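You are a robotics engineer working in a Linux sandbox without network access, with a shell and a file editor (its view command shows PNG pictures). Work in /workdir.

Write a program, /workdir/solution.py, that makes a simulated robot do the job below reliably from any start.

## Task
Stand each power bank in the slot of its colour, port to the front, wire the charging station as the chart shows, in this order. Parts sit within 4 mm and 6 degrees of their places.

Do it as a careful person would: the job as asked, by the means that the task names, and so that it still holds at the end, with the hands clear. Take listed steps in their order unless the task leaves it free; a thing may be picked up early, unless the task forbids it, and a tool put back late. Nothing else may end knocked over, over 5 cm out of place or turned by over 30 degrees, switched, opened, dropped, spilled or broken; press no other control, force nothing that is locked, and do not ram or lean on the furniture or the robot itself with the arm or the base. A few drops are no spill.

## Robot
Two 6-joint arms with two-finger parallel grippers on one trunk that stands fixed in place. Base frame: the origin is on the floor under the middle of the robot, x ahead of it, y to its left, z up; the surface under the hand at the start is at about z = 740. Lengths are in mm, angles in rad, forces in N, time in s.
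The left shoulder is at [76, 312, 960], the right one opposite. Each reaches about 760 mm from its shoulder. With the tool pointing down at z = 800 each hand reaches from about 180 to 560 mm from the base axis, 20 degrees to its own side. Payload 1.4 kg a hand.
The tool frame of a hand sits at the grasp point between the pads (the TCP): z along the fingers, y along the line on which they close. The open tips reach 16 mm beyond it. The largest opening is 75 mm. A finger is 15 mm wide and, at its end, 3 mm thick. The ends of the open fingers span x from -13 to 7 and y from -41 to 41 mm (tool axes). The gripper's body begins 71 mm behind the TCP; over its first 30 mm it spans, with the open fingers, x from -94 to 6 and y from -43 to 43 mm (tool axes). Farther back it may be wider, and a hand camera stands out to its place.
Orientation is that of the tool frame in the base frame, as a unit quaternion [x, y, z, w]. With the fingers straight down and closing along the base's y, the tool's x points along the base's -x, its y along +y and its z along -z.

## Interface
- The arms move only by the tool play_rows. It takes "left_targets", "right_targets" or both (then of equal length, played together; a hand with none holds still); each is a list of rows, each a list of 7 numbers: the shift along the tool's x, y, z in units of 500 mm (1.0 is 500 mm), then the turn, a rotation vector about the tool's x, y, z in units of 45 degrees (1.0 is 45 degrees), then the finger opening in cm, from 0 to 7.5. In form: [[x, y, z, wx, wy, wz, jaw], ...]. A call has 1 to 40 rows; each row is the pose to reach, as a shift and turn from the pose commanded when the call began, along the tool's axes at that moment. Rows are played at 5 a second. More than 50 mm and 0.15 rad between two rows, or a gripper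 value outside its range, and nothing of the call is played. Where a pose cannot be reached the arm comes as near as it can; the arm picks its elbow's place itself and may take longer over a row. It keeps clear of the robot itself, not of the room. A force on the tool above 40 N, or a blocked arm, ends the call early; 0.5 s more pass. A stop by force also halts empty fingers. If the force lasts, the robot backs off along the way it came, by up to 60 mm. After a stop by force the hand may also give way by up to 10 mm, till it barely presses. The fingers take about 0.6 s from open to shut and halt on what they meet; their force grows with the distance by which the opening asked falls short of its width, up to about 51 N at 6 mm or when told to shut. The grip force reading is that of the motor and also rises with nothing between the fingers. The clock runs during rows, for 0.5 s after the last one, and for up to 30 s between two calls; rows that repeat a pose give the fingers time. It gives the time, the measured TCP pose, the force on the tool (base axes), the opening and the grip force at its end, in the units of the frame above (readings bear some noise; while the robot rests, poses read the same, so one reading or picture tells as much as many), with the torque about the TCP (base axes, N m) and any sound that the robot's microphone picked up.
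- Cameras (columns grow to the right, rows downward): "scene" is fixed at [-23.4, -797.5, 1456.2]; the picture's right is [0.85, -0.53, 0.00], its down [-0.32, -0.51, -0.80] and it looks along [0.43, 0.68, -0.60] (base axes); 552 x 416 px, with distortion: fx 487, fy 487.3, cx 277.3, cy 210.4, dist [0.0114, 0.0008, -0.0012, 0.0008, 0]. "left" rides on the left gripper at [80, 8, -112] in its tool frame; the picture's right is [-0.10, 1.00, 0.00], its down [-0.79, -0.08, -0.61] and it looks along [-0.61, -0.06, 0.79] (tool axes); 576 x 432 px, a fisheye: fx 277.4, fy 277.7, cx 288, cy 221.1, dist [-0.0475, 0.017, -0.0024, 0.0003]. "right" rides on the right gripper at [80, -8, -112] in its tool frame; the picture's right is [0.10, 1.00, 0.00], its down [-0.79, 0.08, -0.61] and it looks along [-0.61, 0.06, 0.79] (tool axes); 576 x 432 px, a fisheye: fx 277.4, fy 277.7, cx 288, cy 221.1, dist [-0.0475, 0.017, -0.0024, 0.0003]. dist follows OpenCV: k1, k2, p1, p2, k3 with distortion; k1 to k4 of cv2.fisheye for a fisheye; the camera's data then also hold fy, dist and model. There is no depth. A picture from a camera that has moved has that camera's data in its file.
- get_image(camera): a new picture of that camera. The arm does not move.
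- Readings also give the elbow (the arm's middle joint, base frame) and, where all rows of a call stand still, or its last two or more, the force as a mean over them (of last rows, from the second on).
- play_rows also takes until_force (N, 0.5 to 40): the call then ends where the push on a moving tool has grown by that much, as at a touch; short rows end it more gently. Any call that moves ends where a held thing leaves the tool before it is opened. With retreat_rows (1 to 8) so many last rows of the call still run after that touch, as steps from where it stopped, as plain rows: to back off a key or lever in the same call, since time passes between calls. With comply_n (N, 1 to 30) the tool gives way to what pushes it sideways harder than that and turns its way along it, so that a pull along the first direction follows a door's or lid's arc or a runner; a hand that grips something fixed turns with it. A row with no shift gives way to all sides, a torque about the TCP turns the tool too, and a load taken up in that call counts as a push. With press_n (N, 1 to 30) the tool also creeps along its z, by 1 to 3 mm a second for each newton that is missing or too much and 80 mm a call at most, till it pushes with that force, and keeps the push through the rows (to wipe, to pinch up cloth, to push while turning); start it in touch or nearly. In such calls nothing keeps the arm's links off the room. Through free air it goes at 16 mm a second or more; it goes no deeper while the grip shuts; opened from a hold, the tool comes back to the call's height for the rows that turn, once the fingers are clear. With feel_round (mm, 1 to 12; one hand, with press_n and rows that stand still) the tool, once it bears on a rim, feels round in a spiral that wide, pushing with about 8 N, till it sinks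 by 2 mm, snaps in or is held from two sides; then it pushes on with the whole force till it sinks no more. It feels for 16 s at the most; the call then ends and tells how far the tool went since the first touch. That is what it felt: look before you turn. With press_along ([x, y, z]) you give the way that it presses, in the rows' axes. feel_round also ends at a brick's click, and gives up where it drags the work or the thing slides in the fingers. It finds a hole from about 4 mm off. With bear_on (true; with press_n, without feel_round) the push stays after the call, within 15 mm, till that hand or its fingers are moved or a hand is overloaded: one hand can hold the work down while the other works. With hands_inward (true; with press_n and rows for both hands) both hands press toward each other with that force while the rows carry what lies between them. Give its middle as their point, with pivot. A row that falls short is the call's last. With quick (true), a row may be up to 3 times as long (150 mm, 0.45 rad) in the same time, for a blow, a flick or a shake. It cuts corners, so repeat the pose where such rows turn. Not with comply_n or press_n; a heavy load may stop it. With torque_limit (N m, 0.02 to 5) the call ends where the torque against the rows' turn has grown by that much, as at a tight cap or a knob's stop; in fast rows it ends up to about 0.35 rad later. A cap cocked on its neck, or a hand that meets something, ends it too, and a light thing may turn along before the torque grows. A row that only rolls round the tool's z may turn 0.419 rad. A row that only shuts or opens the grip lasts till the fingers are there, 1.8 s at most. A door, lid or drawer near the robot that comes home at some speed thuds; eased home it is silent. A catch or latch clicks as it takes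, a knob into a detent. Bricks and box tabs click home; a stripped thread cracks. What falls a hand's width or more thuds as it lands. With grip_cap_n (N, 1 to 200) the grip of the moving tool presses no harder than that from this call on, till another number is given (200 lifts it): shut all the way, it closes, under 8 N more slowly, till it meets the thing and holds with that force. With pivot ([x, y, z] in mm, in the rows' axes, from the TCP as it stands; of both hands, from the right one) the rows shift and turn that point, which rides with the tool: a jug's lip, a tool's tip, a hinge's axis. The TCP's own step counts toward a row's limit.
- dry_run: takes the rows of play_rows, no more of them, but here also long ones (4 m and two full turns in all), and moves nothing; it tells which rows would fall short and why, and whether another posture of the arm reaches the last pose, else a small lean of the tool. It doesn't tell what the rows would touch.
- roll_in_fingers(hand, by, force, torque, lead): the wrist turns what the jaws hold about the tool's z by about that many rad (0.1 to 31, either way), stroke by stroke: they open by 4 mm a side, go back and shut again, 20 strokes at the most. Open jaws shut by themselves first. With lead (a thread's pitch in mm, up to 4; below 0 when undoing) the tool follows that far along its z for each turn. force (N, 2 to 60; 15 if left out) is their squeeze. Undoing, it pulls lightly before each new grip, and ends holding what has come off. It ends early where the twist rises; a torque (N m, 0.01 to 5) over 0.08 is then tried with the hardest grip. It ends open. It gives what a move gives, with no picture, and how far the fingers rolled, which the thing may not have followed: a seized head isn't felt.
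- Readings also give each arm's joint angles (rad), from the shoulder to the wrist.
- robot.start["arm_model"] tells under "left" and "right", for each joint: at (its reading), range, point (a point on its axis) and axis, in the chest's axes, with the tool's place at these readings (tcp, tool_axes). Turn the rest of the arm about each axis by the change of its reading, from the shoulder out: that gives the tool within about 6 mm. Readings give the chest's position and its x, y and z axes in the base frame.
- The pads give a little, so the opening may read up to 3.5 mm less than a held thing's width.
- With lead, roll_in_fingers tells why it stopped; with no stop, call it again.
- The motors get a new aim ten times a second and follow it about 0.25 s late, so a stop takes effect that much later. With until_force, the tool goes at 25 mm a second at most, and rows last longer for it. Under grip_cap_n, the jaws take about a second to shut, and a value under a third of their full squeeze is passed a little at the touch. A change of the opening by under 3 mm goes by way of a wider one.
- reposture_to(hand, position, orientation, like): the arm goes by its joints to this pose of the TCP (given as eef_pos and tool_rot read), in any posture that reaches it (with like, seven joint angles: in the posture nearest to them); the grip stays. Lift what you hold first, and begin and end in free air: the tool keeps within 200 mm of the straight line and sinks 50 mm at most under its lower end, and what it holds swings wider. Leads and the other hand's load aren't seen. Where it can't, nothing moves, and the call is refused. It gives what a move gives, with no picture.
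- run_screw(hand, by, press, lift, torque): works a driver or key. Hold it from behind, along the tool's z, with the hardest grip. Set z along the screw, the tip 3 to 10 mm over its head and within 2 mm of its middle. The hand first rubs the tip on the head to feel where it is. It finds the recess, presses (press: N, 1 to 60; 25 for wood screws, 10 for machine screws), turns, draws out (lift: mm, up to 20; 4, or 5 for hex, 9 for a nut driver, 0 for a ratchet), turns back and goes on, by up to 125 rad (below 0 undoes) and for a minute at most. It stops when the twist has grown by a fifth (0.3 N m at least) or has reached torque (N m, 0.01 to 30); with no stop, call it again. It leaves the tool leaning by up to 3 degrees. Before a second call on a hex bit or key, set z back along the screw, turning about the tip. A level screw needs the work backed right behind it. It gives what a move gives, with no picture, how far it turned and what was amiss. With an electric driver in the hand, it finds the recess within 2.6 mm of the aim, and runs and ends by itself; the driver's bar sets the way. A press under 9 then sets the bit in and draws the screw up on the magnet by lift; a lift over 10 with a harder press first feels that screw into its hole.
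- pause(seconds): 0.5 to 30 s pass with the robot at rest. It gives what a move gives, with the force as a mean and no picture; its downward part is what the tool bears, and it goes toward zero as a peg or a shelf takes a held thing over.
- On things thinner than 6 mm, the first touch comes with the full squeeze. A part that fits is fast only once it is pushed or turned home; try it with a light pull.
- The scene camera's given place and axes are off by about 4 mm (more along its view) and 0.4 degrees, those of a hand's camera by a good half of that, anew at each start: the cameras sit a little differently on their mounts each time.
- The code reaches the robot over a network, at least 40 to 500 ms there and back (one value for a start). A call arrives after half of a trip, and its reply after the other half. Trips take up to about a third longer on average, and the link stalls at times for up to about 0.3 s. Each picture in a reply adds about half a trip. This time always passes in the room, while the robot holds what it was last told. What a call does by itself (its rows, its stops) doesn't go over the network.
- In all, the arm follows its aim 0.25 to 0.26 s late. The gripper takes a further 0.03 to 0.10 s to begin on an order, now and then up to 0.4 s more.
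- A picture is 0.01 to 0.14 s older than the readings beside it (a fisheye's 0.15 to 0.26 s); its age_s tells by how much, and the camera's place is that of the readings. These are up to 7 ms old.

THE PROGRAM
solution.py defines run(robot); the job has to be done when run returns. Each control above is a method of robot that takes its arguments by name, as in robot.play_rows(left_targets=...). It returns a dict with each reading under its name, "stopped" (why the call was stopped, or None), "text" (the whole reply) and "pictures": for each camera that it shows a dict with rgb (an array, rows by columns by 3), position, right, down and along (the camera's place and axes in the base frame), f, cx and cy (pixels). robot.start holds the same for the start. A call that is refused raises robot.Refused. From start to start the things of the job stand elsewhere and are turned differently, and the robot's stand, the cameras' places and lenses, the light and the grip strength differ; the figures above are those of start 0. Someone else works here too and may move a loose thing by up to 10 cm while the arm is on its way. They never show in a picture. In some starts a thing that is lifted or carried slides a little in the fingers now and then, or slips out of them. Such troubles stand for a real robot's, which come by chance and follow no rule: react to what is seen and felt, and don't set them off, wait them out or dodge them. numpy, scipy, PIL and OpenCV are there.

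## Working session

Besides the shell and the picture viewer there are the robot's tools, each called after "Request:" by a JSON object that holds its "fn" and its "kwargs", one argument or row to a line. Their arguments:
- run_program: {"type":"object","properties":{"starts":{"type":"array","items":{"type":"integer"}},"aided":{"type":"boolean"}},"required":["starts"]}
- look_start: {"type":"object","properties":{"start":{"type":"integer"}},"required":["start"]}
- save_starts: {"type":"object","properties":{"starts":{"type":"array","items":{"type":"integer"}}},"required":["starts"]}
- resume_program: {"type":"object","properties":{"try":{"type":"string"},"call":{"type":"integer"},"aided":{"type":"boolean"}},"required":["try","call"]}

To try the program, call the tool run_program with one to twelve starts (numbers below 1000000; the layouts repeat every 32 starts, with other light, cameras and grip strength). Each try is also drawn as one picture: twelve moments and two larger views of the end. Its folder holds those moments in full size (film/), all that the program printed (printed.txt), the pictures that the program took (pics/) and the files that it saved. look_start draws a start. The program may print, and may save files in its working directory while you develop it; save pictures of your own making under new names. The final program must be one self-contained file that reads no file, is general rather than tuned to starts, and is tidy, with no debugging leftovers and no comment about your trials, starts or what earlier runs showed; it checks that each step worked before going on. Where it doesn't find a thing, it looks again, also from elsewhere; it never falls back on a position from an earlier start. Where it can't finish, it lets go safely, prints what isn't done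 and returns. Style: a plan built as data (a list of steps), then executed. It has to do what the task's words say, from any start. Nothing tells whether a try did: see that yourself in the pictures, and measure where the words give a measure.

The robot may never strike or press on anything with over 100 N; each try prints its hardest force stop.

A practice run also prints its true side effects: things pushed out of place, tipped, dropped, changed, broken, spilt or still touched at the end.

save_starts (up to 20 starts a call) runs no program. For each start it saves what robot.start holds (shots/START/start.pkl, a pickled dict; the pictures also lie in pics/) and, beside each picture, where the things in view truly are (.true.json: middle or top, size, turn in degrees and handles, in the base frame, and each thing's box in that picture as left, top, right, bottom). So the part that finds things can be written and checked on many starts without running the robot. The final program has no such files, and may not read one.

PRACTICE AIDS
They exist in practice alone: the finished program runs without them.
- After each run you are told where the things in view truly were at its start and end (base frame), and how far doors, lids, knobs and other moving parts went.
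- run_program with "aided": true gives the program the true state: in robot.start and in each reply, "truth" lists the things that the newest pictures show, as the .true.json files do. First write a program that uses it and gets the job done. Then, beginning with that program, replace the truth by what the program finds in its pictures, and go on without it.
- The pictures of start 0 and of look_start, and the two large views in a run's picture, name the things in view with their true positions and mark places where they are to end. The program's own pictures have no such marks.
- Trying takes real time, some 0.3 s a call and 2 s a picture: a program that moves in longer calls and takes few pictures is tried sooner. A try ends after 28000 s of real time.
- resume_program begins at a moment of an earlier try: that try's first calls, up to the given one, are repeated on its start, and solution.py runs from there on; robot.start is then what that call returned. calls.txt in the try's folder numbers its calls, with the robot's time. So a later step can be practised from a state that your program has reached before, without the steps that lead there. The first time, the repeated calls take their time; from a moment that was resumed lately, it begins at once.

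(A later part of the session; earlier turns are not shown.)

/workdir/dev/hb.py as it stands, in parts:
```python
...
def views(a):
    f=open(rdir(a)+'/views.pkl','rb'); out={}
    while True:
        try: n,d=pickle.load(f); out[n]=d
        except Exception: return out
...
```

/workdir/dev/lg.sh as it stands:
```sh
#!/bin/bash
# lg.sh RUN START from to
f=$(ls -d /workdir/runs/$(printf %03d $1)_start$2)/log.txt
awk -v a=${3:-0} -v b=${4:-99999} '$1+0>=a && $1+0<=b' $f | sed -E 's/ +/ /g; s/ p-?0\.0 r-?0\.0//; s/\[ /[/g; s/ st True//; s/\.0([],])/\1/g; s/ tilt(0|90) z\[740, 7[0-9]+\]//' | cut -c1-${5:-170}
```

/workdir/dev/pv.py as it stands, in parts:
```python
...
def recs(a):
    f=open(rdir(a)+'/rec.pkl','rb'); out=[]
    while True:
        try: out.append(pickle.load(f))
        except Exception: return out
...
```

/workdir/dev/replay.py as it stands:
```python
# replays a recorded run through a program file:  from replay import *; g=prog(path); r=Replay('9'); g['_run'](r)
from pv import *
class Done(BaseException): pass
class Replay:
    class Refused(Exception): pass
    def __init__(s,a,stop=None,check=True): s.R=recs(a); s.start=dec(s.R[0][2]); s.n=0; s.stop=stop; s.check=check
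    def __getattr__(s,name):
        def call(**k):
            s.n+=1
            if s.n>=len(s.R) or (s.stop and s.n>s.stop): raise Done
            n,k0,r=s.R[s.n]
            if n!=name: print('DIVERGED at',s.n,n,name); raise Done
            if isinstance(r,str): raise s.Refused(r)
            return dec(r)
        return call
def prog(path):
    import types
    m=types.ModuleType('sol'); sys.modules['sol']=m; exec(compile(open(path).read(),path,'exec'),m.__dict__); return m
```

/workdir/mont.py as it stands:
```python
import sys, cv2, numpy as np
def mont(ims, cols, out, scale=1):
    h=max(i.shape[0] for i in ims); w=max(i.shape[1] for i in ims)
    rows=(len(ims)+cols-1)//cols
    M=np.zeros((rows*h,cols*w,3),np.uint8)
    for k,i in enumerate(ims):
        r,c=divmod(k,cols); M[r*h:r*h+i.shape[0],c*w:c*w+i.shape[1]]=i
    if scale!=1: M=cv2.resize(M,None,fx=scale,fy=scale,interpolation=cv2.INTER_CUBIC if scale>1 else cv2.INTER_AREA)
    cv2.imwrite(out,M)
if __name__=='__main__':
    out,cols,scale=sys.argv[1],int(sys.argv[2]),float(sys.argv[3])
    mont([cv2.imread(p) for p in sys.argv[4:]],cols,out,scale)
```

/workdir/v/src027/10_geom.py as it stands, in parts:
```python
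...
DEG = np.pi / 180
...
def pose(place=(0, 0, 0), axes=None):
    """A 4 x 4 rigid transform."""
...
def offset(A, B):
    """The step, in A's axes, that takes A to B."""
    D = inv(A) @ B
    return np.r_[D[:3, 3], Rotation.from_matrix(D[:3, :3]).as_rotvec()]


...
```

Request:
{"fn": "run_program", "kwargs": {
  "starts": [1011,1003],
  "aided": true
}}

```text
start 1011: the program ran to its end; ended at 889 s after 326 calls; force stops 3, the hardest at 40 N; side effects: none; picture: runs/028_start1011/film.png
truly, at the start (base frame, mm): power bank middle [539.0, 336.0, 768.0], turned -84.0 degrees; power bank middle [569.0, 462.0, 768.0], turned 15.0 degrees; power bank middle [550.0, 279.0, 768.0], turned -87.0 degrees; red lead middle [358.0, 352.0, 742.0]; large plug middle [375.0, 254.0, 744.0], turned -158.0 degrees; small plug middle [411.0, 270.0, 744.0], turned -158.0 degrees; green lead middle [441.0, -475.0, 743.0]; large plug middle [392.0, -388.0, 745.0], turned 43.0 degrees; small plug middle [361.0, -417.0, 744.0], turned 38.0 degrees; blue lead middle [654.0, 339.0, 742.0]; large plug middle [662.0, 240.0, 744.0], turned -163.0 degrees; small plug middle [700.0, 252.0, 744.0], turned -163.0 degrees; yellow lead middle [450.0, -408.0, 742.0]; large plug middle [494.0, -320.0, 744.0], turned -13.0 degrees; small plug middle [455.0, -309.0, 744.0], turned -15.0 degrees; black lead middle [697.0, -496.0, 742.0]
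truly, at the end (base frame, mm): power bank middle [561.0, 208.0, 774.0], turned -89.0 degrees; power bank middle [561.0, 160.0, 774.0], turned -90.0 degrees; power bank middle [560.0, 112.0, 774.0], turned -90.0 degrees; red lead middle [411.0, 120.0, 756.0]; large plug middle [497.0, 36.0, 772.0], turned -90.0 degrees; small plug middle [496.0, 207.0, 774.0], turned -89.0 degrees; green lead middle [438.0, 78.0, 763.0]; large plug middle [497.0, -2.0, 772.0], turned 90.0 degrees; small plug middle [497.0, 160.0, 774.0], turned 90.0 degrees; blue lead middle [408.0, 32.0, 755.0]; large plug middle [497.0, -40.0, 772.0], turned -90.0 degrees; small plug middle [496.0, 112.0, 774.0], turned -90.0 degrees; yellow lead middle [417.0, -142.0, 756.0]; large plug middle [497.0, -78.0, 772.0], turned -90.0 degrees; small plug middle [496.0, -205.0, 772.0], turned -91.0 degrees; black lead middle [414.0, -204.0, 754.0]

start 1003: the program ran to its end; ended at 829 s after 317 calls; force stops 0; side effects: none; picture: runs/028_start1003/film.png
truly, at the start (base frame, mm): power bank middle [461.0, 466.0, 768.0], turned 108.0 degrees; power bank middle [526.0, 575.0, 768.0], turned 133.0 degrees; power bank middle [477.0, 347.0, 768.0], turned -91.0 degrees; red lead middle [363.0, 503.0, 742.0]; large plug middle [334.0, 408.0, 744.0], turned 175.0 degrees; small plug middle [374.0, 406.0, 744.0], turned 175.0 degrees; green lead middle [287.0, -295.0, 742.0]; large plug middle [350.0, -218.0, 744.0], turned -28.0 degrees; small plug middle [314.0, -200.0, 744.0], turned -28.0 degrees; blue lead middle [564.0, 475.0, 742.0]; large plug middle [575.0, 376.0, 744.0], turned -162.0 degrees; small plug middle [613.0, 390.0, 744.0], turned -162.0 degrees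; yellow lead middle [453.0, -380.0, 742.0]; large plug middle [493.0, -289.0, 744.0], turned -13.0 degrees; small plug middle [454.0, -281.0, 744.0], turned -13.0 degrees; black lead middle [614.0, -414.0, 742.0]
truly, at the end (base frame, mm): power bank middle [511.0, 308.0, 774.0], turned -89.0 degrees; power bank middle [511.0, 260.0, 774.0], turned -90.0 degrees; power bank middle [511.0, 212.0, 774.0], turned -90.0 degrees; red lead middle [361.0, 220.0, 756.0]; large plug middle [447.0, 136.0, 772.0], turned -90.0 degrees; small plug middle [447.0, 307.0, 774.0], turned -89.0 degrees; green lead middle [360.0, 181.0, 757.0]; large plug middle [447.0, 98.0, 772.0], turned -91.0 degrees; small plug middle [447.0, 260.0, 774.0], turned -90.0 degrees; blue lead middle [359.0, 131.0, 755.0]; large plug middle [447.0, 60.0, 772.0], turned -90.0 degrees; small plug middle [447.0, 212.0, 774.0], turned -90.0 degrees; yellow lead middle [416.0, -55.0, 753.0]; large plug middle [447.0, 22.0, 772.0], turned -90.0 degrees; small plug middle [446.0, -105.0, 772.0], turned -90.0 degrees; black lead middle [364.0, -105.0, 753.0]
```

```bash
cd /workdir && grep -n "STOPPED" -B4 -A3 runs/028_start1011/log.txt | sed -E 's/ +/ /g' | cut -c1-190
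```

```text
220- 251 678 look [ 224. -359.] right st False
221- 251 678 found black round plug [ 182.1 -354.3 3.5] h77.3 p-0.0 r0.0 201 turn -77 | no truth
222- 251 678 found black round plug [ 218.9 -361.3 3.5] h75.0 p-0.0 r0.0 228 turn -75 | no truth
223- 253 684 see_again True [ 340.8 -300.3 3.5] h36.9 p0.0 r-0.0 fit 0.56/26 st False | no truth
224: 254 688 STOPPED stopped in row 12 (right hand): the force on the tool passed its limit at 40 N (the readings are from after the stop); the commanded pose is now the measured one
225- 256 691 TROUBLE in move : stopped in row 12 (right hand): the force on the tool passed its limit at 40 N (the readings are from after the stop); the commanded pose is now the measured o
226- 258 694 look [ 339. -301.] right st False
227- 258 694 found black round plug [ 177.5 -355.3 3.5] h77.3 p0.0 r0.0 238 turn -77 | no truth
--
280- 313 856 see_gap hub DOCK -0.5 st True
281- 313 856 see_gap hub IN None st True
282- 315 859 look [ -26. -111.] right st True
283- 315 859 see_gap hub IN None st True
284: 316 863 STOPPED stopped in row 14 (right hand): the force on the tool passed its limit at 40 N (the readings are from after the stop); the commanded pose is now the measured one
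285: 317 864 STOPPED stopped (right hand): the force on the tool passed its limit at 40 N (the readings are from after the stop); the commanded pose is now the measured one
286- 318 865 TROUBLE in move : stopped in row 14 (right hand): the force on the tool passed its limit at 40 N (the readings are from after the stop); the commanded pose is now the measured o
287- 320 869 look [-26. -76.] right st False
288- 320 869 see_gap hub IN inf st False
```

```bash
cd /workdir && cat src/70_ways.py
```

```text
# ---------------------------------------------------------------- keeping clear, and ways to grip

ROBOT_BODY = np.array([[(-200, -430, 500), (163, 430, 915)], [(-60, 230, 900), (125, 370, 1080)],
                       [(-60, -370, 900), (125, -230, 1080)]], float)
HALF_TURN = pose(axes=rz(np.pi))
REGRIP = 6.0                    # what a grip costs more if the thing must be set down again


class Room:
    """Boxes that the hand keeps clear of: a list of (pose, boxes in that frame)."""

    def __init__(self, groups):
        self.groups = []
        for T, boxes in groups:
            self.add(T, boxes)

    def add(self, T, boxes):
        self.groups.append((inv(T), boxes.mean(1), (boxes[:, 1] - boxes[:, 0]) / 2))

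    def clearance(self, T, balls):
        points, least = apply(T, balls[:, :3]), np.inf
        for into, middles, halves in self.groups:
            beyond = np.abs(apply(into, points)[:, None] - middles) - halves
            distance = np.linalg.norm(np.maximum(beyond, 0), axis=2) + np.minimum(beyond.max(2), 0)
            least = min(least, (distance.min(1, initial=np.inf) - balls[:, 3]).min())
        return least


def over_table(T, balls):
    return (apply(T, balls[:, :3])[:, 2] - balls[:, 3]).min() - TABLE


def thing_balls(thing, T=np.eye(4)):
    """Points on a thing, in the frame that its pose T is given in."""
    points = np.concatenate([grid(*[np.linspace(a, b, 2 + int((b - a) / 15)) for a, b in box.T])
                             for box in thing.shape.boxes[:2]])
    return np.c_[apply(T, points), np.zeros(len(points))]


def bearing(arm, point):
    return np.arctan2(*(point - SHOULDERS[arm.hand])[1::-1])


def leant(arm, T, most=60):
    """Joint angles for the tool at T, leant outward about its fingertips as far as that needs; or None."""
    tip = apply(T, FINGERTIP)
    out = rz(bearing(arm, tip))
    for lean in range(0, most + 1, 10):
        axes = out @ ry(-lean * DEG) @ out.T @ T[:3, :3]
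        q = arm.joints_for(pose(tip - axes @ FINGERTIP, axes))
        if q is not None:
            return q
    return None


def raised(arm, q, height):
    """A posture with the fingers so much higher, leant outward and drawn in as far as that needs."""
    T, out = lifted(arm.tool_at(q), height), rz(q[0])
    for lean, inward in sorted(grid(np.arange(0, 61, 10), np.arange(-40, 201, 20)),
                               key=lambda pair: pair[0] + abs(pair[1])):
        found = arm.joints_for(pose(T[:3, 3] - inward * out[:, 0], out @ ry(-lean * DEG) @ out.T @ T[:3, :3]))
        if found is not None:
            return found
    return q


def swing(postures, step=40):
    """Joint angles from one posture to the next, gentle at the end."""
    path = []
    for a, b in zip(postures, postures[1:]):
        count = int(max(np.linalg.norm((b - a) * LEVERS), 330 * np.abs(b - a).max()) / step) + 1
        path.extend(np.linspace(a, b, count + 1)[1:])
    before = path[-2] if len(path) > 1 else postures[0]
    return path[:-1] + [before + (path[-1] - before) * part for part in (0.6, 0.9, 1.0)]


def viewpoint(target, yaw, lean, distance):
    """A pose of the tool from which its camera has a free view of the target."""
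    axes = tool_axes(yaw, lean)
    return pose(target - axes @ (EYE + distance * np.array([-0.3, 0, 0.954])), axes)


def upright(thing, T=None):
    """A frame on the thing with z as near to up as may be and y across it, and its size in that frame."""
    T = thing.pose if T is None else T
    turn = max(ON_EDGE + FLAT + ON_END * thing.is_bank,
               key=lambda one: T[2, :3] @ one[:, 2] * (1 if thing.is_bank else 1 + 0.6 * abs(one[2, 2])))
    return T @ pose(axes=turn), thing.size @ np.abs(turn).round()


def slant(frame):
    """By how many degrees a frame is rolled about its x, in steps of ten."""
    return round(np.arctan2(frame[2, 1], frame[2, 2]) / DEG, -1)


def has_fallen(thing, T=None):
    T = thing.pose if T is None else T
    return thing.is_bank and T is not None and T[2, 2] < np.abs(T[2, :2]).max()


def merit(axes):
    """How near a bank that is turned so has come to standing: 2 upright, 1 on its end, else 0."""
    return 2 * (axes[2, 2] > 0.7) + (abs(axes[2, 0]) > 0.7)


def best_stance(thing, hold):
    """The best way to turn a held thing for setting it down, with the hand still above it.

    A bank that lay flat or upside down comes to stand on its end, and from there upright. A plug that is held
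    by its broad sides is tilted, one way and then the other, so that it drops flat.
    """
    stances = ON_EDGE * int(abs(hold[1, 1]) > 0.7)
    if thing.is_bank:
        stances = sorted(stances + ON_END + FLAT, key=merit, reverse=True)
    else:
        stances += [rx(roll * DEG) for roll in (-40, 40, -140, 140)[::(-1) ** len(thing.tries)]]
    return min(stances, key=lambda stance: max(stance[2] @ hold[2, :3], -0.54 if thing.is_bank else -0.4))


def levelled(thing, T, eye=None):
    """A pose made level if it nearly is; and moved along the line of sight from `eye` to rest on the table."""
    frame, size = upright(thing, T)
    above, place = frame[2, 3] - TABLE - size[2] / 2, frame[:3, 3]
    if frame[2, 2] < np.cos((9 if above < 4 else 5) * DEG):
        return T
    if eye is not None and above < 4:
        place = place - (place - eye) * above / (place - eye)[2]
    return pose(place, rz(heading(frame))) @ inv(frame) @ T


def squared(hold):
    """How a thing lies in the hand once the pads have shut on it, if it lay at `hold` before."""
    k = 1 + np.abs(hold[1, 1:3]).argmax()
    turn = Rotation.align_vectors([[0, np.sign(hold[1, k]), 0]], [hold[:3, k]])[0].as_matrix()
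    return pose(hold[:3, 3] * [1, 0, 1], turn @ hold[:3, :3])


def excess(thing, hold, opening):
    """How much wider the shut fingers stand than they should on a thing that lies in them so."""
    return opening + 1 - np.abs(hold[1, :3]) @ thing.size


def gripped(thing, hold, opening):
    """How a thing that lay at `hold` is held at this opening: a flat plug may also be held by two corners."""
    holds = [squared(hold)]
    if thing.kind in ("large", "small"):
        broad = min(holds[0], holds[0] @ pose(axes=FLAT[0]), key=lambda one: abs(one[1, 2]))
        holds = [broad @ pose(axes=rx(roll * DEG)) for roll in (0, 35, -35, 90, -90)]
    return min(holds, key=lambda one: abs(excess(thing, one, opening)) + np.linalg.norm(offset(one, hold)[3:]) / 4)


@dataclass
class Grip:
    """A way to take a thing: the tool's pose in the thing's upright frame, and the opening beforehand."""
    tool: np.ndarray
    opening: float
    spare: float                # room between each open finger and the thing
    cost: float


def fingers_on(point, axes, opening):
    """The tool's pose with the fingertips' middle over a point and their lowest corner level with it."""
    corners = grid([FINGER[0, 1], FINGER_BACK], [-opening / 2 - 3, opening / 2 + 3], [0]) @ axes.T
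    return pose(point - corners[:, 2].min() * UP - axes @ FINGERTIP, axes)


@functools.cache
def plug_grips(rolled, *size):
    """The grips on a plug that lies rolled by so many degrees; the hand rolls with it."""
    grips, lying = [], rx(rolled * DEG)
    for back, skew, lean, roll, spare in grid([0, 1], [0, -15, 15, -30, 30], [33, 28, 40, 20, 0, -20, -35, 45],
                                              [0, -7, 7], [7, 4]):
        axes = rx((np.clip(rolled, -40, 40) + roll) * DEG) @ tool_axes((180 * back + skew) * DEG, lean * DEG)
        opening = (2 * spare + size[1] + 12 * abs(np.sin(skew * DEG))) / np.cos(skew * DEG)
        tool = fingers_on(np.array([-1.0, 0, -np.abs(lying[2]) @ size / 2]), axes, opening)
        tool = shifted(tool, [0, -apply(tool, FINGERTIP)[2] * axes[2, 1] / axes[1, 1], 0])
        cost = 1.5 * back + abs(skew) / 10 + abs(roll) / 4 + abs(lean - 33) / 20 \
            + abs(spare - (4 if abs(rolled) > 20 else 7)) / 2
        grips.append(Grip(pose(axes=lying.T) @ tool, opening, spare, cost))
    return sorted(grips, key=lambda grip: grip.cost)


@functools.cache
def bank_grips(fallen, *size):
    """A fallen bank is best gripped with a strong lean: it can then be given a quarter turn."""
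    leans = {43: 0, 50: 0, 37: 1, -43: 1, 20: 1, 0: 1} if fallen else {15: 0, 0: 0.75, 30: 0.75, 42: 1.35, -15: 1.5}
    grips = []
    for back, lean, along, gap, skew, roll, shallow in grid([0, 1], list(leans), [0, -15, 15, -30, 30], [24, 16, 10],
                                                            [0, -15, 15, -30, 30], [0, -10, 10, -20, 20],
                                                            [0, 6][:1 + (size[2] == BANK[1])]):
        axes = rx(roll * DEG) @ tool_axes((180 * back + skew) * DEG, lean * DEG)
        tip = np.array([along, 0.0, size[2] / 2 - max(18, 0.36 * size[2]) + shallow])
        opening = size[1] + gap + 0.5 * abs(skew) + 0.3 * abs(roll)
        cost = leans[lean] + (along / 15) ** 2 + (24 - gap) / 8 + abs(skew) / 3 + abs(roll) / 2 + shallow / 3
        if opening <= WIDE_OPEN and abs(along) < 0.4 * size[0]:
            grips.append(Grip(pose(tip - axes @ FINGERTIP, axes), opening, gap / 2, cost))
    return sorted(grips, key=lambda grip: grip.cost)
```

```bash
cd /workdir && dev/lg.sh 28 1011 240 330 150; head -16 runs/028_start1011/log.txt | cut -c1-150
```

```text
 241 655 stroke miss [-1.8 -0.8 -0.3] F [-6.4, -2.9, 2.3]
 241 655 TOUCH large hub DOCK [-1.7 -0.7 -0.7] -1.1
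 242 658 HEARD snap
 242 658 AFTER True [8.31 0.6 -0.22]
 242 658 release yellow large plug [-12.7 -37.3 31.5] h-0.3 p-0.6 r0.1
 245 664 === connect black round plug hub IN
 247 668 look [-120. 60.] right
 249 672 look [149. -1.] right
 251 678 look [224. -359.] right st False
 251 678 found black round plug [182.1 -354.3 3.5] h77.3 201 turn -77 | no truth
 251 678 found black round plug [218.9 -361.3 3.5] h75.0 228 turn -75 | no truth
 253 684 see_again True [340.8 -300.3 3.5] h36.9 fit 0.56/26 st False | no truth
 254 688 STOPPED stopped in row 12 (right hand): the force on the tool passed its limit at 40 N (the readings are from after the stop); the commanded 
 256 691 TROUBLE in move : stopped in row 12 (right hand): the force on the tool passed its limit at 40 N (the readings are from after the stop); the 
 258 694 look [339. -301.] right st False
 258 694 found black round plug [177.5 -355.3 3.5] h77.3 238 turn -77 | no truth
 258 694 found black round plug [214.7 -362.2 3.5] h75.6 261 turn -76 | no truth
 260 698 see_again True [233.7 -377.7 3.5] h81.1 fit 0.31/15 st False | no truth
 262 704 look [234. -378.] right st False
 262 704 found black round plug [188.6 -355. 3.5] h78.1 192 turn -78 | no truth
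 262 704 found black round plug [226.1 -362. 3.5] h77.2 220 turn -77 | no truth
 264 710 see_again True [193.3 -356. -2.1] h78.6 fit 0.98/48 st False | no truth
 264 710 close_on right black round plug [654.7 -423.1 740.7] yaw45 lean-44 roll-6 open 36 cost 5.1
 265 714 stroke miss [9.8 -4.5 1.8] F [-6.6, 0.7, 1.4]
 266 718 stroke miss [5.3 -3.2 1.7] F [-10.5, 3, 2.5]
 267 720 shut 9.9
 268 722 holding 9.9 hold [-2.6 0. -0.6] h0.0 p42.2 r0.0
 268 722 lay -1
 270 738 lose black round plug [-130. -321.]
 272 742 see_held True fit 0.99/16 change [2.7 -0. 0.8 0. 4.8 -0. ] open 9.9
 275 751 stroke miss [-3.4 -0. -5.3] F [-5.4, -1.5, 2.2]
 276 755 stroke miss [-0.4 -0.4 -2.1] F [-4.8, -1.7, 0.8]
 276 755 TOUCH round hub IN [-0.4 -0.3 1.9] 1.9
 277 758 AFTER False [-0.02 -0.2 2.15]
 278 762 stroke miss [0.2 -1.8 -3.5] F [-4.8, -1.6, 1.6]
 278 762 TOUCH round hub IN [0.3 -1.7 -1.1] -1.1
 280 769 HEARD snap
 280 769 AFTER True [8.58 0.51 1.06]
 280 769 release black round plug [-13.4 -74.8 32.7] h-1.9 p-0.8 r1.7
 283 774 === connect black round plug supply
 285 778 look [-130. -321.] right
 285 778 found black round plug [-168.9 -284.8 3.3] h-91.0 269 turn 91 | no truth
 287 786 see_again True [-169.1 -291. 3.8] h-90.0 fit 0.96/41 | no truth
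 287 786 close_on right black round plug [296.6 -337.2 743.8] yaw-93 lean-33 roll-0 open 25 cost 0.0
 288 790 stroke miss [-1.8 1.1 2.6] F [-0.7, 3.3, 10.2]
 289 792 shut 9.9
 290 794 holding 9.9 hold [1.9 0. -1.4] h0.0 p32.9 r0.0
 292 799 see_held True fit 0.93/15 change [-0.5 -0. -0.1 -0. -0.2 0. ] open 9.9
 295 807 stroke miss [3.4 0.9 -0.4] F [-4.9, 0.5, -0.1]
 295 807 TOUCH round supply [3.3 1.1 -0.4] 0.9
 296 811 AFTER False [0.68 1.43 2.17]
 297 814 stroke miss [0.4 -0.1 -0.8] F [-5.6, 0, 3.1]
 297 814 TOUCH round supply [0.4 -0.4 -1.7] -1.7
 298 818 HEARD snap
 298 818 AFTER True [9.7 1.13 0.49]
 298 818 release black round plug [-12.3 -261. 32.1] h0.2 p-1.0 r0.2
 304 832 look [-26. 213.] left
 304 832 see_gap red bank 1.8
 306 837 look [-26. 248.] left
 306 837 see_gap red bank -0.4
 306 837 see_gap green bank -0.6
 308 841 look [-26. 117.] left
 308 841 see_gap blue bank 1.5
 308 841 see_gap hub 1 -0.6
 310 844 look [-26. 3.] left
 310 844 see_gap hub 2 -0.5
 310 844 see_gap hub 3 -0.6
 313 856 look [-26. -73.] right
 313 856 see_gap hub DOCK -0.5
 313 856 see_gap hub IN None
 315 859 look [-26. -111.] right
 315 859 see_gap hub IN None
 316 863 STOPPED stopped in row 14 (right hand): the force on the tool passed its limit at 40 N (the readings are from after the stop); the commanded 
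 317 864 STOPPED stopped (right hand): the force on the tool passed its limit at 40 N (the readings are from after the stop); the commanded pose is no
 318 865 TROUBLE in move : stopped in row 14 (right hand): the force on the tool passed its limit at 40 N (the readings are from after the stop); the 
 320 869 look [-26. -76.] right st False
 320 869 see_gap hub IN inf st False
 322 875 look [-27. -77.] right
 322 875 see_gap hub IN 0.1
 324 880 look [-26. -200.] right
 324 880 see_gap dock 1.1
 324 880 see_gap supply 1.4
 326 889 cpu 30
  15    37 station [488.9 -48.7 739.7] h-2.4 p-0.0 r0.0 chart [216.9  36.9   0.3] h-8.5 p-0.0 r0.0
  15    37    red bank [ 30.1 377.6  28.3] h6.6 p0.0 r-0.0 325 
  15    37    green bank [ 60.1 503.9  28.3] h-74.8 p-0.0 r0.0 401 
  15    37    blue bank [ 40.6 319.2  28.3] h2.6 p0.0 r-0.0 257 
  15    37    red large plug None  
  15    37    red small plug [-97.9 309.    4.8] h-68.3 p-0.0 r-0.0 287 
  15    37    green large plug [-117.6 -347.8    4.8] h132.2 p0.0 r0.0 311 
  15    37    green small plug [-148.8 -374.9    4.8] h128.4 p-0.0 r0.0 321 
  15    37    blue large plug [154.7 279.5   4.8] h-72.0 p0.0 r-0.0 352 
  15    37    blue small plug [193.8 290.7   4.8] h-71.3 p0.0 r-0.0 379 
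  15    37    yellow large plug [ -15.4 -280.1    4.8] h74.6 p0.0 r0.0 320 
  15    37    yellow small plug [ -54.  -267.6    4.8] h74.5 p0.0 r0.0 306 
  15    37    black round plug None  
  15    37    black round plug None  
  15    37 === stand blue bank
  17    47 look [ 42. 319.] left st True
```

```bash
cd /workdir && cat dev/pv.py; cat dev/hb.py; python3 dev/pv.py 28_1011 3 0.9 - 251 253 258 313 315 320
```

```text
# pv.py RUNDIR-prefix out cols zoom x0 y0 x1 y1 n n n...   (n = picture index in rec.pkl by call number)
import sys,glob,pickle,cv2,numpy as np
sys.path.insert(0,'/workdir')
from mont import mont
def rdir(a):
    a=str(a).split('_'); return glob.glob(f'/workdir/runs/{int(a[0]):03d}_start'+(a[1] if len(a)>1 else '*'))[0]
def recs(a):
    f=open(rdir(a)+'/rec.pkl','rb'); out=[]
    while True:
        try: out.append(pickle.load(f))
        except Exception: return out
def dec(r):
    if isinstance(r,dict) and r.get('pictures'):
        r=dict(r); r['pictures']={c:{**p,'rgb':cv2.imdecode(p['rgb'],1)} for c,p in r['pictures'].items()}
    return r
if __name__=='__main__':
    R=recs(sys.argv[1]); cols=int(sys.argv[2]); k=float(sys.argv[3]); x0,y0,x1,y1=map(int,sys.argv[4].split(',')) if ',' in sys.argv[4] else (0,0,576,432); ims=[]
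    idx=[]
    for a in sys.argv[5:]:
        if '-' in a: lo,hi=map(int,a.split('-')); idx+=[i for i in range(lo,min(hi+1,len(R))) if R[i][0]=='get_image']
        else: idx.append(int(a))
    for i in idx:
        for c,p in dec(R[i][2])['pictures'].items():
            im=p['rgb'][...,::-1]; im=im[y0:y1,x0:x1]; im=cv2.resize(im if c=='scene' else im[::-1,::-1],None,fx=k,fy=k,interpolation=cv2.INTER_CUBIC if k>=1 else cv2.INTER_AREA)
            cv2.putText(im,f'{i} {c[0]}',(2,15),0,.5,(0,255,255)); ims.append(im)
    mont(ims,cols,'/workdir/v/a.png')
# held banks: compare fits
from replay import *
import re
m=prog('/workdir/solution.py'); globals().update({k:v for k,v in m.__dict__.items() if not k.startswith('__') and k not in('run',)})
def views(a):
    f=open(rdir(a)+'/views.pkl','rb'); out={}
    while True:
        try: n,d=pickle.load(f); out[n]=d
        except Exception: return out
def cases(runs,bank=True):
    for d in sorted(sum([glob.glob(f'/workdir/runs/{r:03d}_start*') for r in runs],[])):
        a=d.split('/')[-1].replace('start',''); R=recs(a); V=views(a)
        for l in open(d+'/log.txt'):
            if ' see_held ' in l:
                n=int(l.split()[0]); v=V.get(n)
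                if v and v['held'] and (v['held'][0]=='bank')==bank:
                    p=Picture(dec(R[n][2])['pictures'][v['hand']]); p.clear=np.unpackbits(v['clear']).reshape(p.clear.shape)
                    yield a,n,v,p,l
if __name__=='__main__':
  for a,n,v,p,l in cases([19,20,21,22,23,25]):
    shape=bank_shape(v['held'][1]); mount=inv(v['tool'])@v['camera']; hold=v['hold']; across=np.abs(hold[1,:3]).round(); res=[]
    for slack,down in ((1,0),(3,0),(6,0),(3,10),(3,20)):
        doubt = spread(np.where(across, 0.25, slack * np.array([3, 3, 3])), np.where(across, 4 * slack, 0.3))
        fit=fit_shape(p,shape,inv(mount)@shifted(hold,[0,0,down]),doubt,(5*slack,3*slack,4,3,2,2))
        o=offset(hold,mount@fit.pose); res.append((fit.share,o[0],o[2],o[4]/DEG))
    b=max(res); 
    if b[0]-res[0][0]>0.05 or b[0]<0.75 or np.abs(np.array(b)-res[0])[1:].max()>2: print(a,n,v['held'][1],' | '.join('%.2f %5.1f %5.1f %5.1f'%r for r in res))
    else: print(end='%.2f '%res[0][0])
```

View /workdir/v/a.png

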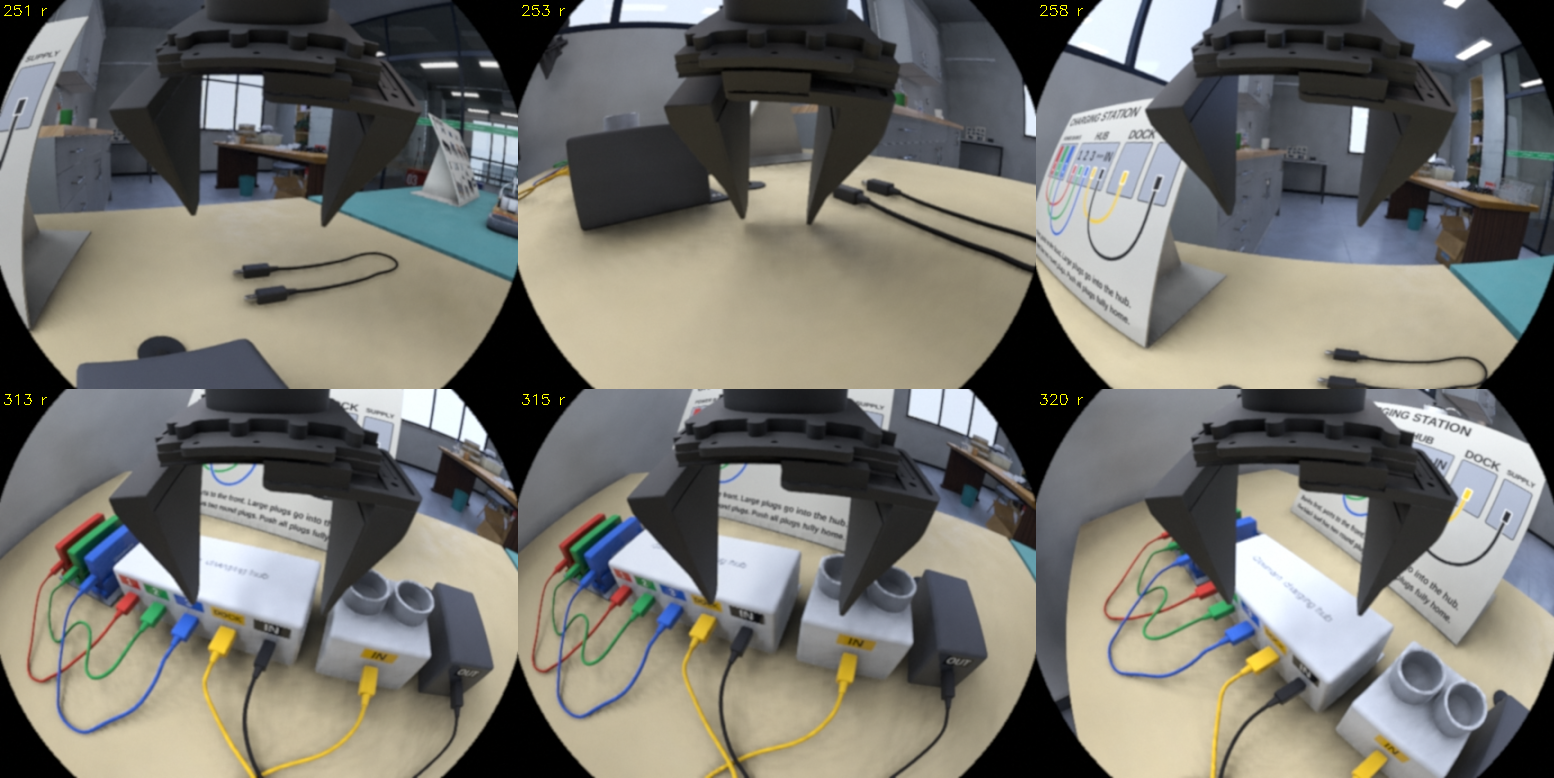

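```bash
cd /workdir/dev && cat > t1.py <<'E'
from hb import *
import sys
a=sys.argv[1]; R=recs(a); V=views(a)
np.set_printoptions(precision=1,suppress=True,linewidth=200)
for i in range(int(sys.argv[2]),int(sys.argv[3])+1):
    n,k,r=R[i]
    if isinstance(r,str): print(i,n,r); continue
    if n=='get_image': print(i,n); continue
    h='right' if 'right_targets' in k or k.get('hand')=='right' else 'left'
    print(i,n,h,len(k.get(h+'_targets',[])),'q',np.array(r[h+'_joint angles'])/DEG,'pos',r[h+'_eef_pos'],'F',r[h+'_contact_force'],'T',r[h+'_wrist_torque'],str(r['stopped'])[:30], np.array(k.get('like',[]))/DEG)
E
python3 t1.py 28_1011 248 268; python3 t1.py 28_1011 311 326
```

```text
248 play_rows right 14 q [27.9 50.7  0.  50.  42.9 98.4 14.3] pos [583.1, -38.9, 922.1] F [-6.1, -3.6, -1.4] T [0.09, 0.0, 0.02] None []
249 get_image
250 play_rows right 20 q [ -2.5  53.3   0.   64.4  16.  111.8  26.6] pos [677.5, -369.8, 866.5] F [-1.3, 1.3, 1.6] T [-0.01, 0.09, 0.1] None []
251 get_image
252 play_rows right 18 q [-17.6  69.3   0.   41.1  39.6  56.6 -56.5] pos [662.7, -427.3, 810.5] F [-37.1, 13.7, 1.2] T [-0.02, -0.01, -0.13] None []
253 get_image
254 play_rows right 15 q [-3.4 62.5  0.  41.5 29.8 89.8 -3. ] pos [708.3, -340.0, 883.2] F [5.7, 0.3, -0.7] T [-0.02, 0.0, -0.09] stopped in row 12 (right hand) []
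255 reposture_to left 0 q [-25.6 -13.    0.   94.1  72.3  89.3  -0.6] pos [296.7, 411.5, 1079.8] F [-0.4, -0.4, 0.1] T [0.03, -0.01, 0.03] None [-25.6 -13.    0.   94.1  72.3  89.3  -0.6]
256 reposture_to right 0 q [-3.3 62.5  0.  41.6 29.5 89.9 -3.1] pos [709.1, -339.9, 883.5] F [1.1, 0.1, 1.1] T [-0.02, 0.06, 0.01] None [-3.3 62.6  0.  40.5 30.  89.8 -3.1]
257 play_rows right 10 q [-3.9 46.5  0.  59.9 20.7 90.6 -1.1] pos [687.0, -345.1, 949.7] F [8.9, 0.0, 1.0] T [-0.03, 0.05, 0.07] None []
258 get_image
259 play_rows right 14 q [-17.3  68.    0.   41.2  39.2  57.2 -56.2] pos [667.4, -426.7, 823.7] F [-9.7, 4.3, 0.8] T [-0.04, -0.03, -0.09] None []
260 get_image
261 play_rows right 20 q [ -3.7  56.5   0.   57.2  18.8 111.5  25.7] pos [691.2, -384.1, 873.3] F [8.3, -2.5, -1.2] T [0.07, 0.13, 0.08] None []
262 get_image
263 play_rows right 18 q [-16.9  61.6   0.   55.7  24.1  56.7 -56.2] pos [674.5, -423.5, 829.7] F [-2.1, 2.3, -0.2] T [-0.03, -0.02, -0.04] None []
264 get_image
265 play_rows right 13 q [-15.6  71.8   0.   46.9  19.9  57.2 -55.7] pos [702.2, -417.1, 785.5] F [-6.6, 0.7, 1.4] T [0.02, -0.1, 0.08] None []
266 play_rows right 16 q [-15.4  70.5   0.   49.2  19.9  57.3 -55.2] pos [696.3, -414.3, 784.5] F [-10.5, 3.0, 2.5] T [0.07, -0.03, 0.11] None []
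267 play_rows right 2 q [-15.4  70.8   0.   48.7  20.   57.3 -55.2] pos [697.2, -414.1, 784.9] F [-3.2, 0.7, 2.8] T [0.05, 0.08, 0.06] None []
268 play_rows right 7 q [-17.1  63.    0.   53.5  25.1  56.3 -57.1] pos [677.3, -426.0, 826.5] F [8.1, -2.3, -1.3] T [-0.06, -0.02, -0.12] None []
311 play_rows left 21 q [-25.2 -12.    0.   94.7  72.   89.8  -0.2] pos [298.5, 411.6, 1072.9] F [3.9, 0.5, 2.6] T [0.08, -0.05, 0.09] None []
312 play_rows right 21 q [26.4 40.   0.  76.  43.7 94.1 13.5] pos [490.4, -88.2, 868.7] F [-4.2, -3.1, 0.5] T [-0.02, 0.08, 0.08] None []
313 get_image
314 play_rows right 7 q [21.6 36.4  0.  81.8 41.1 93.4 10.7] pos [493.4, -129.9, 869.1] F [6.1, 4.7, -0.3] T [-0.11, 0.07, -0.07] None []
315 get_image
316 play_rows right 17 q [28.7 64.3  0.  28.2 62.3 95.5 -9.3] pos [568.9, -47.5, 888.5] F [-34.4, -15.1, 5.4] T [0.16, -1.41, -0.41] stopped in row 14 (right hand) []
317 reposture_to left 0 q [-25.2 -12.2   0.   95.   72.2  89.7  -0.1] pos [296.8, 410.6, 1072.3] F [-0.1, 0.0, 0.4] T [0.01, 0.01, 0.0] stopped (right hand): the forc [-25.2 -12.2   0.   95.   72.2  89.7  -0.1]
318 reposture_to right 0 q [28.9 63.6  0.  36.  60.1 96.9 -8.3] pos [554.3, -56.8, 857.5] F [-4.2, -2.2, -3.9] T [0.0, 0.01, 0.0] None [28.9 61.3  0.  34.8 59.1 96.9 -8.5]
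319 play_rows right 14 q [ 27.2  39.6   0.   76.5  43.   89.4 -15.3] pos [492.3, -88.6, 870.0] F [7.0, 4.0, 0.2] T [-0.12, 0.04, -0.1] None []
320 get_image
321 play_rows right 20 q [19.5 59.6  0.  43.6 66.2 88.4 36.9] pos [529.7, -100.3, 854.5] F [-9.6, -3.7, -0.7] T [0.07, -0.34, 0.05] None []
322 get_image
323 play_rows right 18 q [ 8.8 56.3  0.  56.7 62.7 92.5  4.9] pos [518.3, -232.6, 823.3] F [8.9, 1.1, -0.3] T [0.05, 0.08, -0.05] None []
324 get_image
325 play_rows left 6 q [-24.9 -11.9   0.   95.1  71.8  90.1  -0.1] pos [299.0, 411.0, 1070.5] F [-0.4, 0.6, 1.2] T [-0.04, 0.04, -0.03] None []
326 play_rows right 22 q [-25.3 -12.1   0.   94.9  74.3  89.5  -0.7] pos [289.2, -407.3, 1069.7] F [2.9, 1.0, 2.1] T [-0.04, 0.04, -0.07] None []
```

```bash
cd /workdir/dev && cat replay.py | head -80; cat > t2.py <<'E'
from hb import *
import sys
a=sys.argv[1]; R=recs(a); V=views(a)
np.set_printoptions(precision=1,suppress=True,linewidth=200)
last=None
for i,(n,k,r) in enumerate(R):
    if isinstance(r,str): continue
    if n!='get_image': last=r; continue
    v=V.get(i)
    if v is None or v['hand']!=sys.argv[2]: continue
    h=v['hand']; rp=pose(last[h+'_eef_pos'],Rotation.from_quat(last[h+'_tool_rot']).as_matrix())
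    d=offset(rp,v['tool'])
    print(i,v['st'],'q',np.delete(np.array(last[h+'_joint angles'])/DEG,2),'real-read',(v['tool'][:3,3]-rp[:3,3]),d[3:]/DEG,'F',last[h+'_contact_force'])
E
python3 t2.py 28_1011 right
```

```text
# replays a recorded run through a program file:  from replay import *; g=prog(path); r=Replay('9'); g['_run'](r)
from pv import *
class Done(BaseException): pass
class Replay:
    class Refused(Exception): pass
    def __init__(s,a,stop=None,check=True): s.R=recs(a); s.start=dec(s.R[0][2]); s.n=0; s.stop=stop; s.check=check
    def __getattr__(s,name):
        def call(**k):
            s.n+=1
            if s.n>=len(s.R) or (s.stop and s.n>s.stop): raise Done
            n,k0,r=s.R[s.n]
            if n!=name: print('DIVERGED at',s.n,n,name); raise Done
            if isinstance(r,str): raise s.Refused(r)
            return dec(r)
        return call
def prog(path):
    import types
    m=types.ModuleType('sol'); sys.modules['sol']=m; exec(compile(open(path).read(),path,'exec'),m.__dict__); return m
4 False q [35.7 17.6 96.3 42.9 98.6 19. ] real-read [-3.8 -3.5 -7.5] [ 0.4  1.2 -0.2] F [-3.1, -3.6, -2.1]
6 False q [  5.3  19.3  94.9  49.7  69.9 -52.1] real-read [-4.8  0.1 -7.1] [-0.9  0.9  0.5] F [-6.1, 1.1, -1.6]
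8 True q [ 5.7 27.3 79.9 61.5 91.   5.5] real-read [-38.1  -1.   -6.5] [-0.9  9.4  1.4] F [-4.8, -0.8, -1.1]
113 True q [-22.    9.1 122.4  29.4  90.1  -9.8] real-read [-44.1   8.2  -9.1] [-3.   9.2  1.2] F [-0.1, -1.2, 3.8]
115 False q [-14.1   2.5 150.8  -9.6 111.7  34.5] real-read [-44.7   2.9 -20.2] [ 4.6  8.4 -2.6] F [3.2, -2.4, -2.1]
125 True q [ 37.5  33.8  86.9  40.   89.9 -10.5] real-read [-27.1 -39.4 -15.7] [-3.4 10.2  0.9] F [4.2, 3.6, -1.2]
127 True q [ -0.5   7.1 116.1  43.5  82.7 -60.3] real-read [-44.7  -7.4 -12.6] [-9.2  3.4  2.2] F [5.6, 0.9, 0.5]
129 True q [ 26.2  21.3 131.4 -17.1  63.2 -41.8] real-read [-27.1 -35.  -27.3] [-5.   5.8  4.9] F [1.4, 1.0, 2.2]
136 True q [ 57.5  62.2  45.   50.7 108.9  57.2] real-read [ -4.  -56.1 -22.7] [ 8.7  7.  -2.5] F [-3.3, -7.3, -0.3]
138 True q [ 60.3  65.5  50.5  27.1 129.1  52.6] real-read [  2.4 -55.8 -32.5] [ 7.5  6.6 -6.6] F [0.1, -0.6, 1.7]
145 True q [ 35.6  11.3 109.5  39.5  95.1  18.7] real-read [-32.3 -37.6 -13.9] [ 1.6 10.4 -0. ] F [3.5, 3.2, -0.3]
197 True q [ 60.   47.1  79.1  11.7  78.7 -20.4] real-read [  1.3 -52.  -31.7] [-4.   9.   2.9] F [-0.5, -3.0, 1.1]
202 True q [ 53.7  64.7  40.5  57.4 101.2  55.5] real-read [-11.7 -54.2 -17.5] [ 8.3  8.  -0.9] F [-3.6, -4.8, 0.3]
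204 True q [ 54.9  58.8  59.5  28.7 119.8  51.2] real-read [ -7.4 -55.8 -32.7] [ 7.9  7.8 -4.7] F [4.5, 7.4, -1.7]
211 True q [-2.3 29.6 93.2 36.4 91.9 -0.7] real-read [-48.2 -13.6 -12.1] [-1.7 10.   0.9] F [0.4, 0.1, 2.5]
213 False q [-12.9  26.7 113.7  26.8  59.7 -84. ] real-read [-44.8  -1.  -10.8] [-7.8 -1.1  6. ] F [4.9, -0.5, -1.5]
218 True q [ 18.2  20.4 120.2  19.   95.8  19.9] real-read [-42.2 -27.4 -13.4] [ 1.8 10.3  0.5] F [4.8, 0.0, -1.4]
220 True q [ 19.1  20.5 132.3 -16.  102.9  17.3] real-read [-35.5 -30.6 -27.6] [ 2.6  9.9 -1.4] F [1.0, 0.1, 3.2]
231 True q [-1.6 21.7 95.6 42.6 92.  -0.5] real-read [-46.1 -12.3 -11.8] [-1.7 10.1  0.6] F [-6.0, 0.8, -1.7]
233 True q [  4.6  16.5 133.2 -10.9 104.   20.4] real-read [-44.2 -19.8 -28.5] [ 3.3 10.4 -1.8] F [4.2, -1.4, -2.2]
238 True q [ 37.5  30.5 103.5  27.   98.1  38.3] real-read [-28.6 -43.3 -12.1] [5.7 8.9 0. ] F [0.9, 0.0, 2.7]
240 True q [ 37.9  30.7 114.6  -4.  112.3  34.1] real-read [-24.5 -44.4 -26.7] [ 5.6  9.  -3. ] F [0.6, 0.1, 2.1]
247 True q [50.4 29.2 80.3 51.1 95.9 25.6] real-read [-17.  -47.7 -12.8] [ 3.4 10.3  0.4] F [-2.9, -5.6, -1.3]
249 True q [27.9 50.7 50.  42.9 98.4 14.3] real-read [-31.1 -41.8 -28.3] [ 1.5 11.7 -0.9] F [-6.1, -3.6, -1.4]
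251 False q [ -2.5  53.3  64.4  16.  111.8  26.6] real-read [-46.4 -23.3 -36.9] [ 4.3 10.8 -4.1] F [-1.3, 1.3, 1.6]
253 False q [-17.6  69.3  41.1  39.6  56.6 -56.5] real-read [-48.5 -11.  -23.4] [-7.8  3.   7.1] F [-37.1, 13.7, 1.2]
258 False q [-3.9 46.5 59.9 20.7 90.6 -1.1] real-read [-41.6 -23.  -42.4] [-1.2 11.7  0.1] F [8.9, 0.0, 1.0]
260 False q [-17.3  68.   41.2  39.2  57.2 -56.2] real-read [-47.6 -10.7 -24.6] [-7.9  3.2  6.9] F [-9.7, 4.3, 0.8]
262 False q [ -3.7  56.5  57.2  18.8 111.5  25.7] real-read [-47.3 -26.  -40.9] [ 4.5 11.  -4. ] F [8.3, -2.5, -1.2]
264 False q [-16.9  61.6  55.7  24.1  56.7 -56.2] real-read [-45.9 -11.4 -29.5] [-7.7  3.4  6.8] F [-2.1, 2.3, -0.2]
272 True q [ 34.5  21.3 118.9  12.  103.7  34.6] real-read [-30.7 -38.7 -17.5] [ 4.9  9.7 -1.2] F [-2.3, -2.9, 1.6]
274 True q [ 36.7  24.9 134.3 -29.4 118.3  28.7] real-read [-21.2 -38.9 -32.3] [ 4.7  9.2 -4.5] F [-0.2, 0.1, 2.1]
285 True q [-12.8   0.2 122.5  38.6  86.2 -36.5] real-read [-47.    1.5 -12.2] [-7.8  7.2  1.9] F [1.1, 1.0, -3.7]
287 True q [ 13.5  12.9 135.1  30.8 124.  109.2] real-read [-46.6 -18.4  -6.2] [10.4 -1.2 -4.9] F [0.2, -0.2, 2.0]
292 True q [  0.9  16.1 125.3  17.2  92.5   2.8] real-read [-46.7 -11.4 -10. ] [-1.  10.2  0.8] F [-5.3, 0.3, 0.6]
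294 True q [  0.7  17.7 135.8 -16.3  92.4   2.2] real-read [-41.9 -13.8 -24.7] [-0.1 10.2  0.1] F [0.3, 0.0, 3.0]
313 True q [26.4 40.  76.  43.7 94.1 13.5] real-read [-34.3 -39.  -10.5] [ 0.9 10.8  0.6] F [-4.2, -3.1, 0.5]
315 True q [21.6 36.4 81.8 41.1 93.4 10.7] real-read [-39.3 -33.4 -13.2] [ 0.5 11.   0.5] F [6.1, 4.7, -0.3]
320 False q [ 27.2  39.6  76.5  43.   89.4 -15.3] real-read [-34.9 -37.7 -14.3] [-4.3 10.1  1.4] F [7.0, 4.0, 0.2]
322 True q [19.5 59.6 43.6 66.2 88.4 36.9] real-read [-44.6 -36.2  -6.5] [ 5.7 11.1  1.4] F [-9.6, -3.7, -0.7]
324 True q [ 8.8 56.3 56.7 62.7 92.5  4.9] real-read [-44.2 -24.2   5.3] [-2.  11.   0.9] F [8.9, 1.1, -0.3]
```

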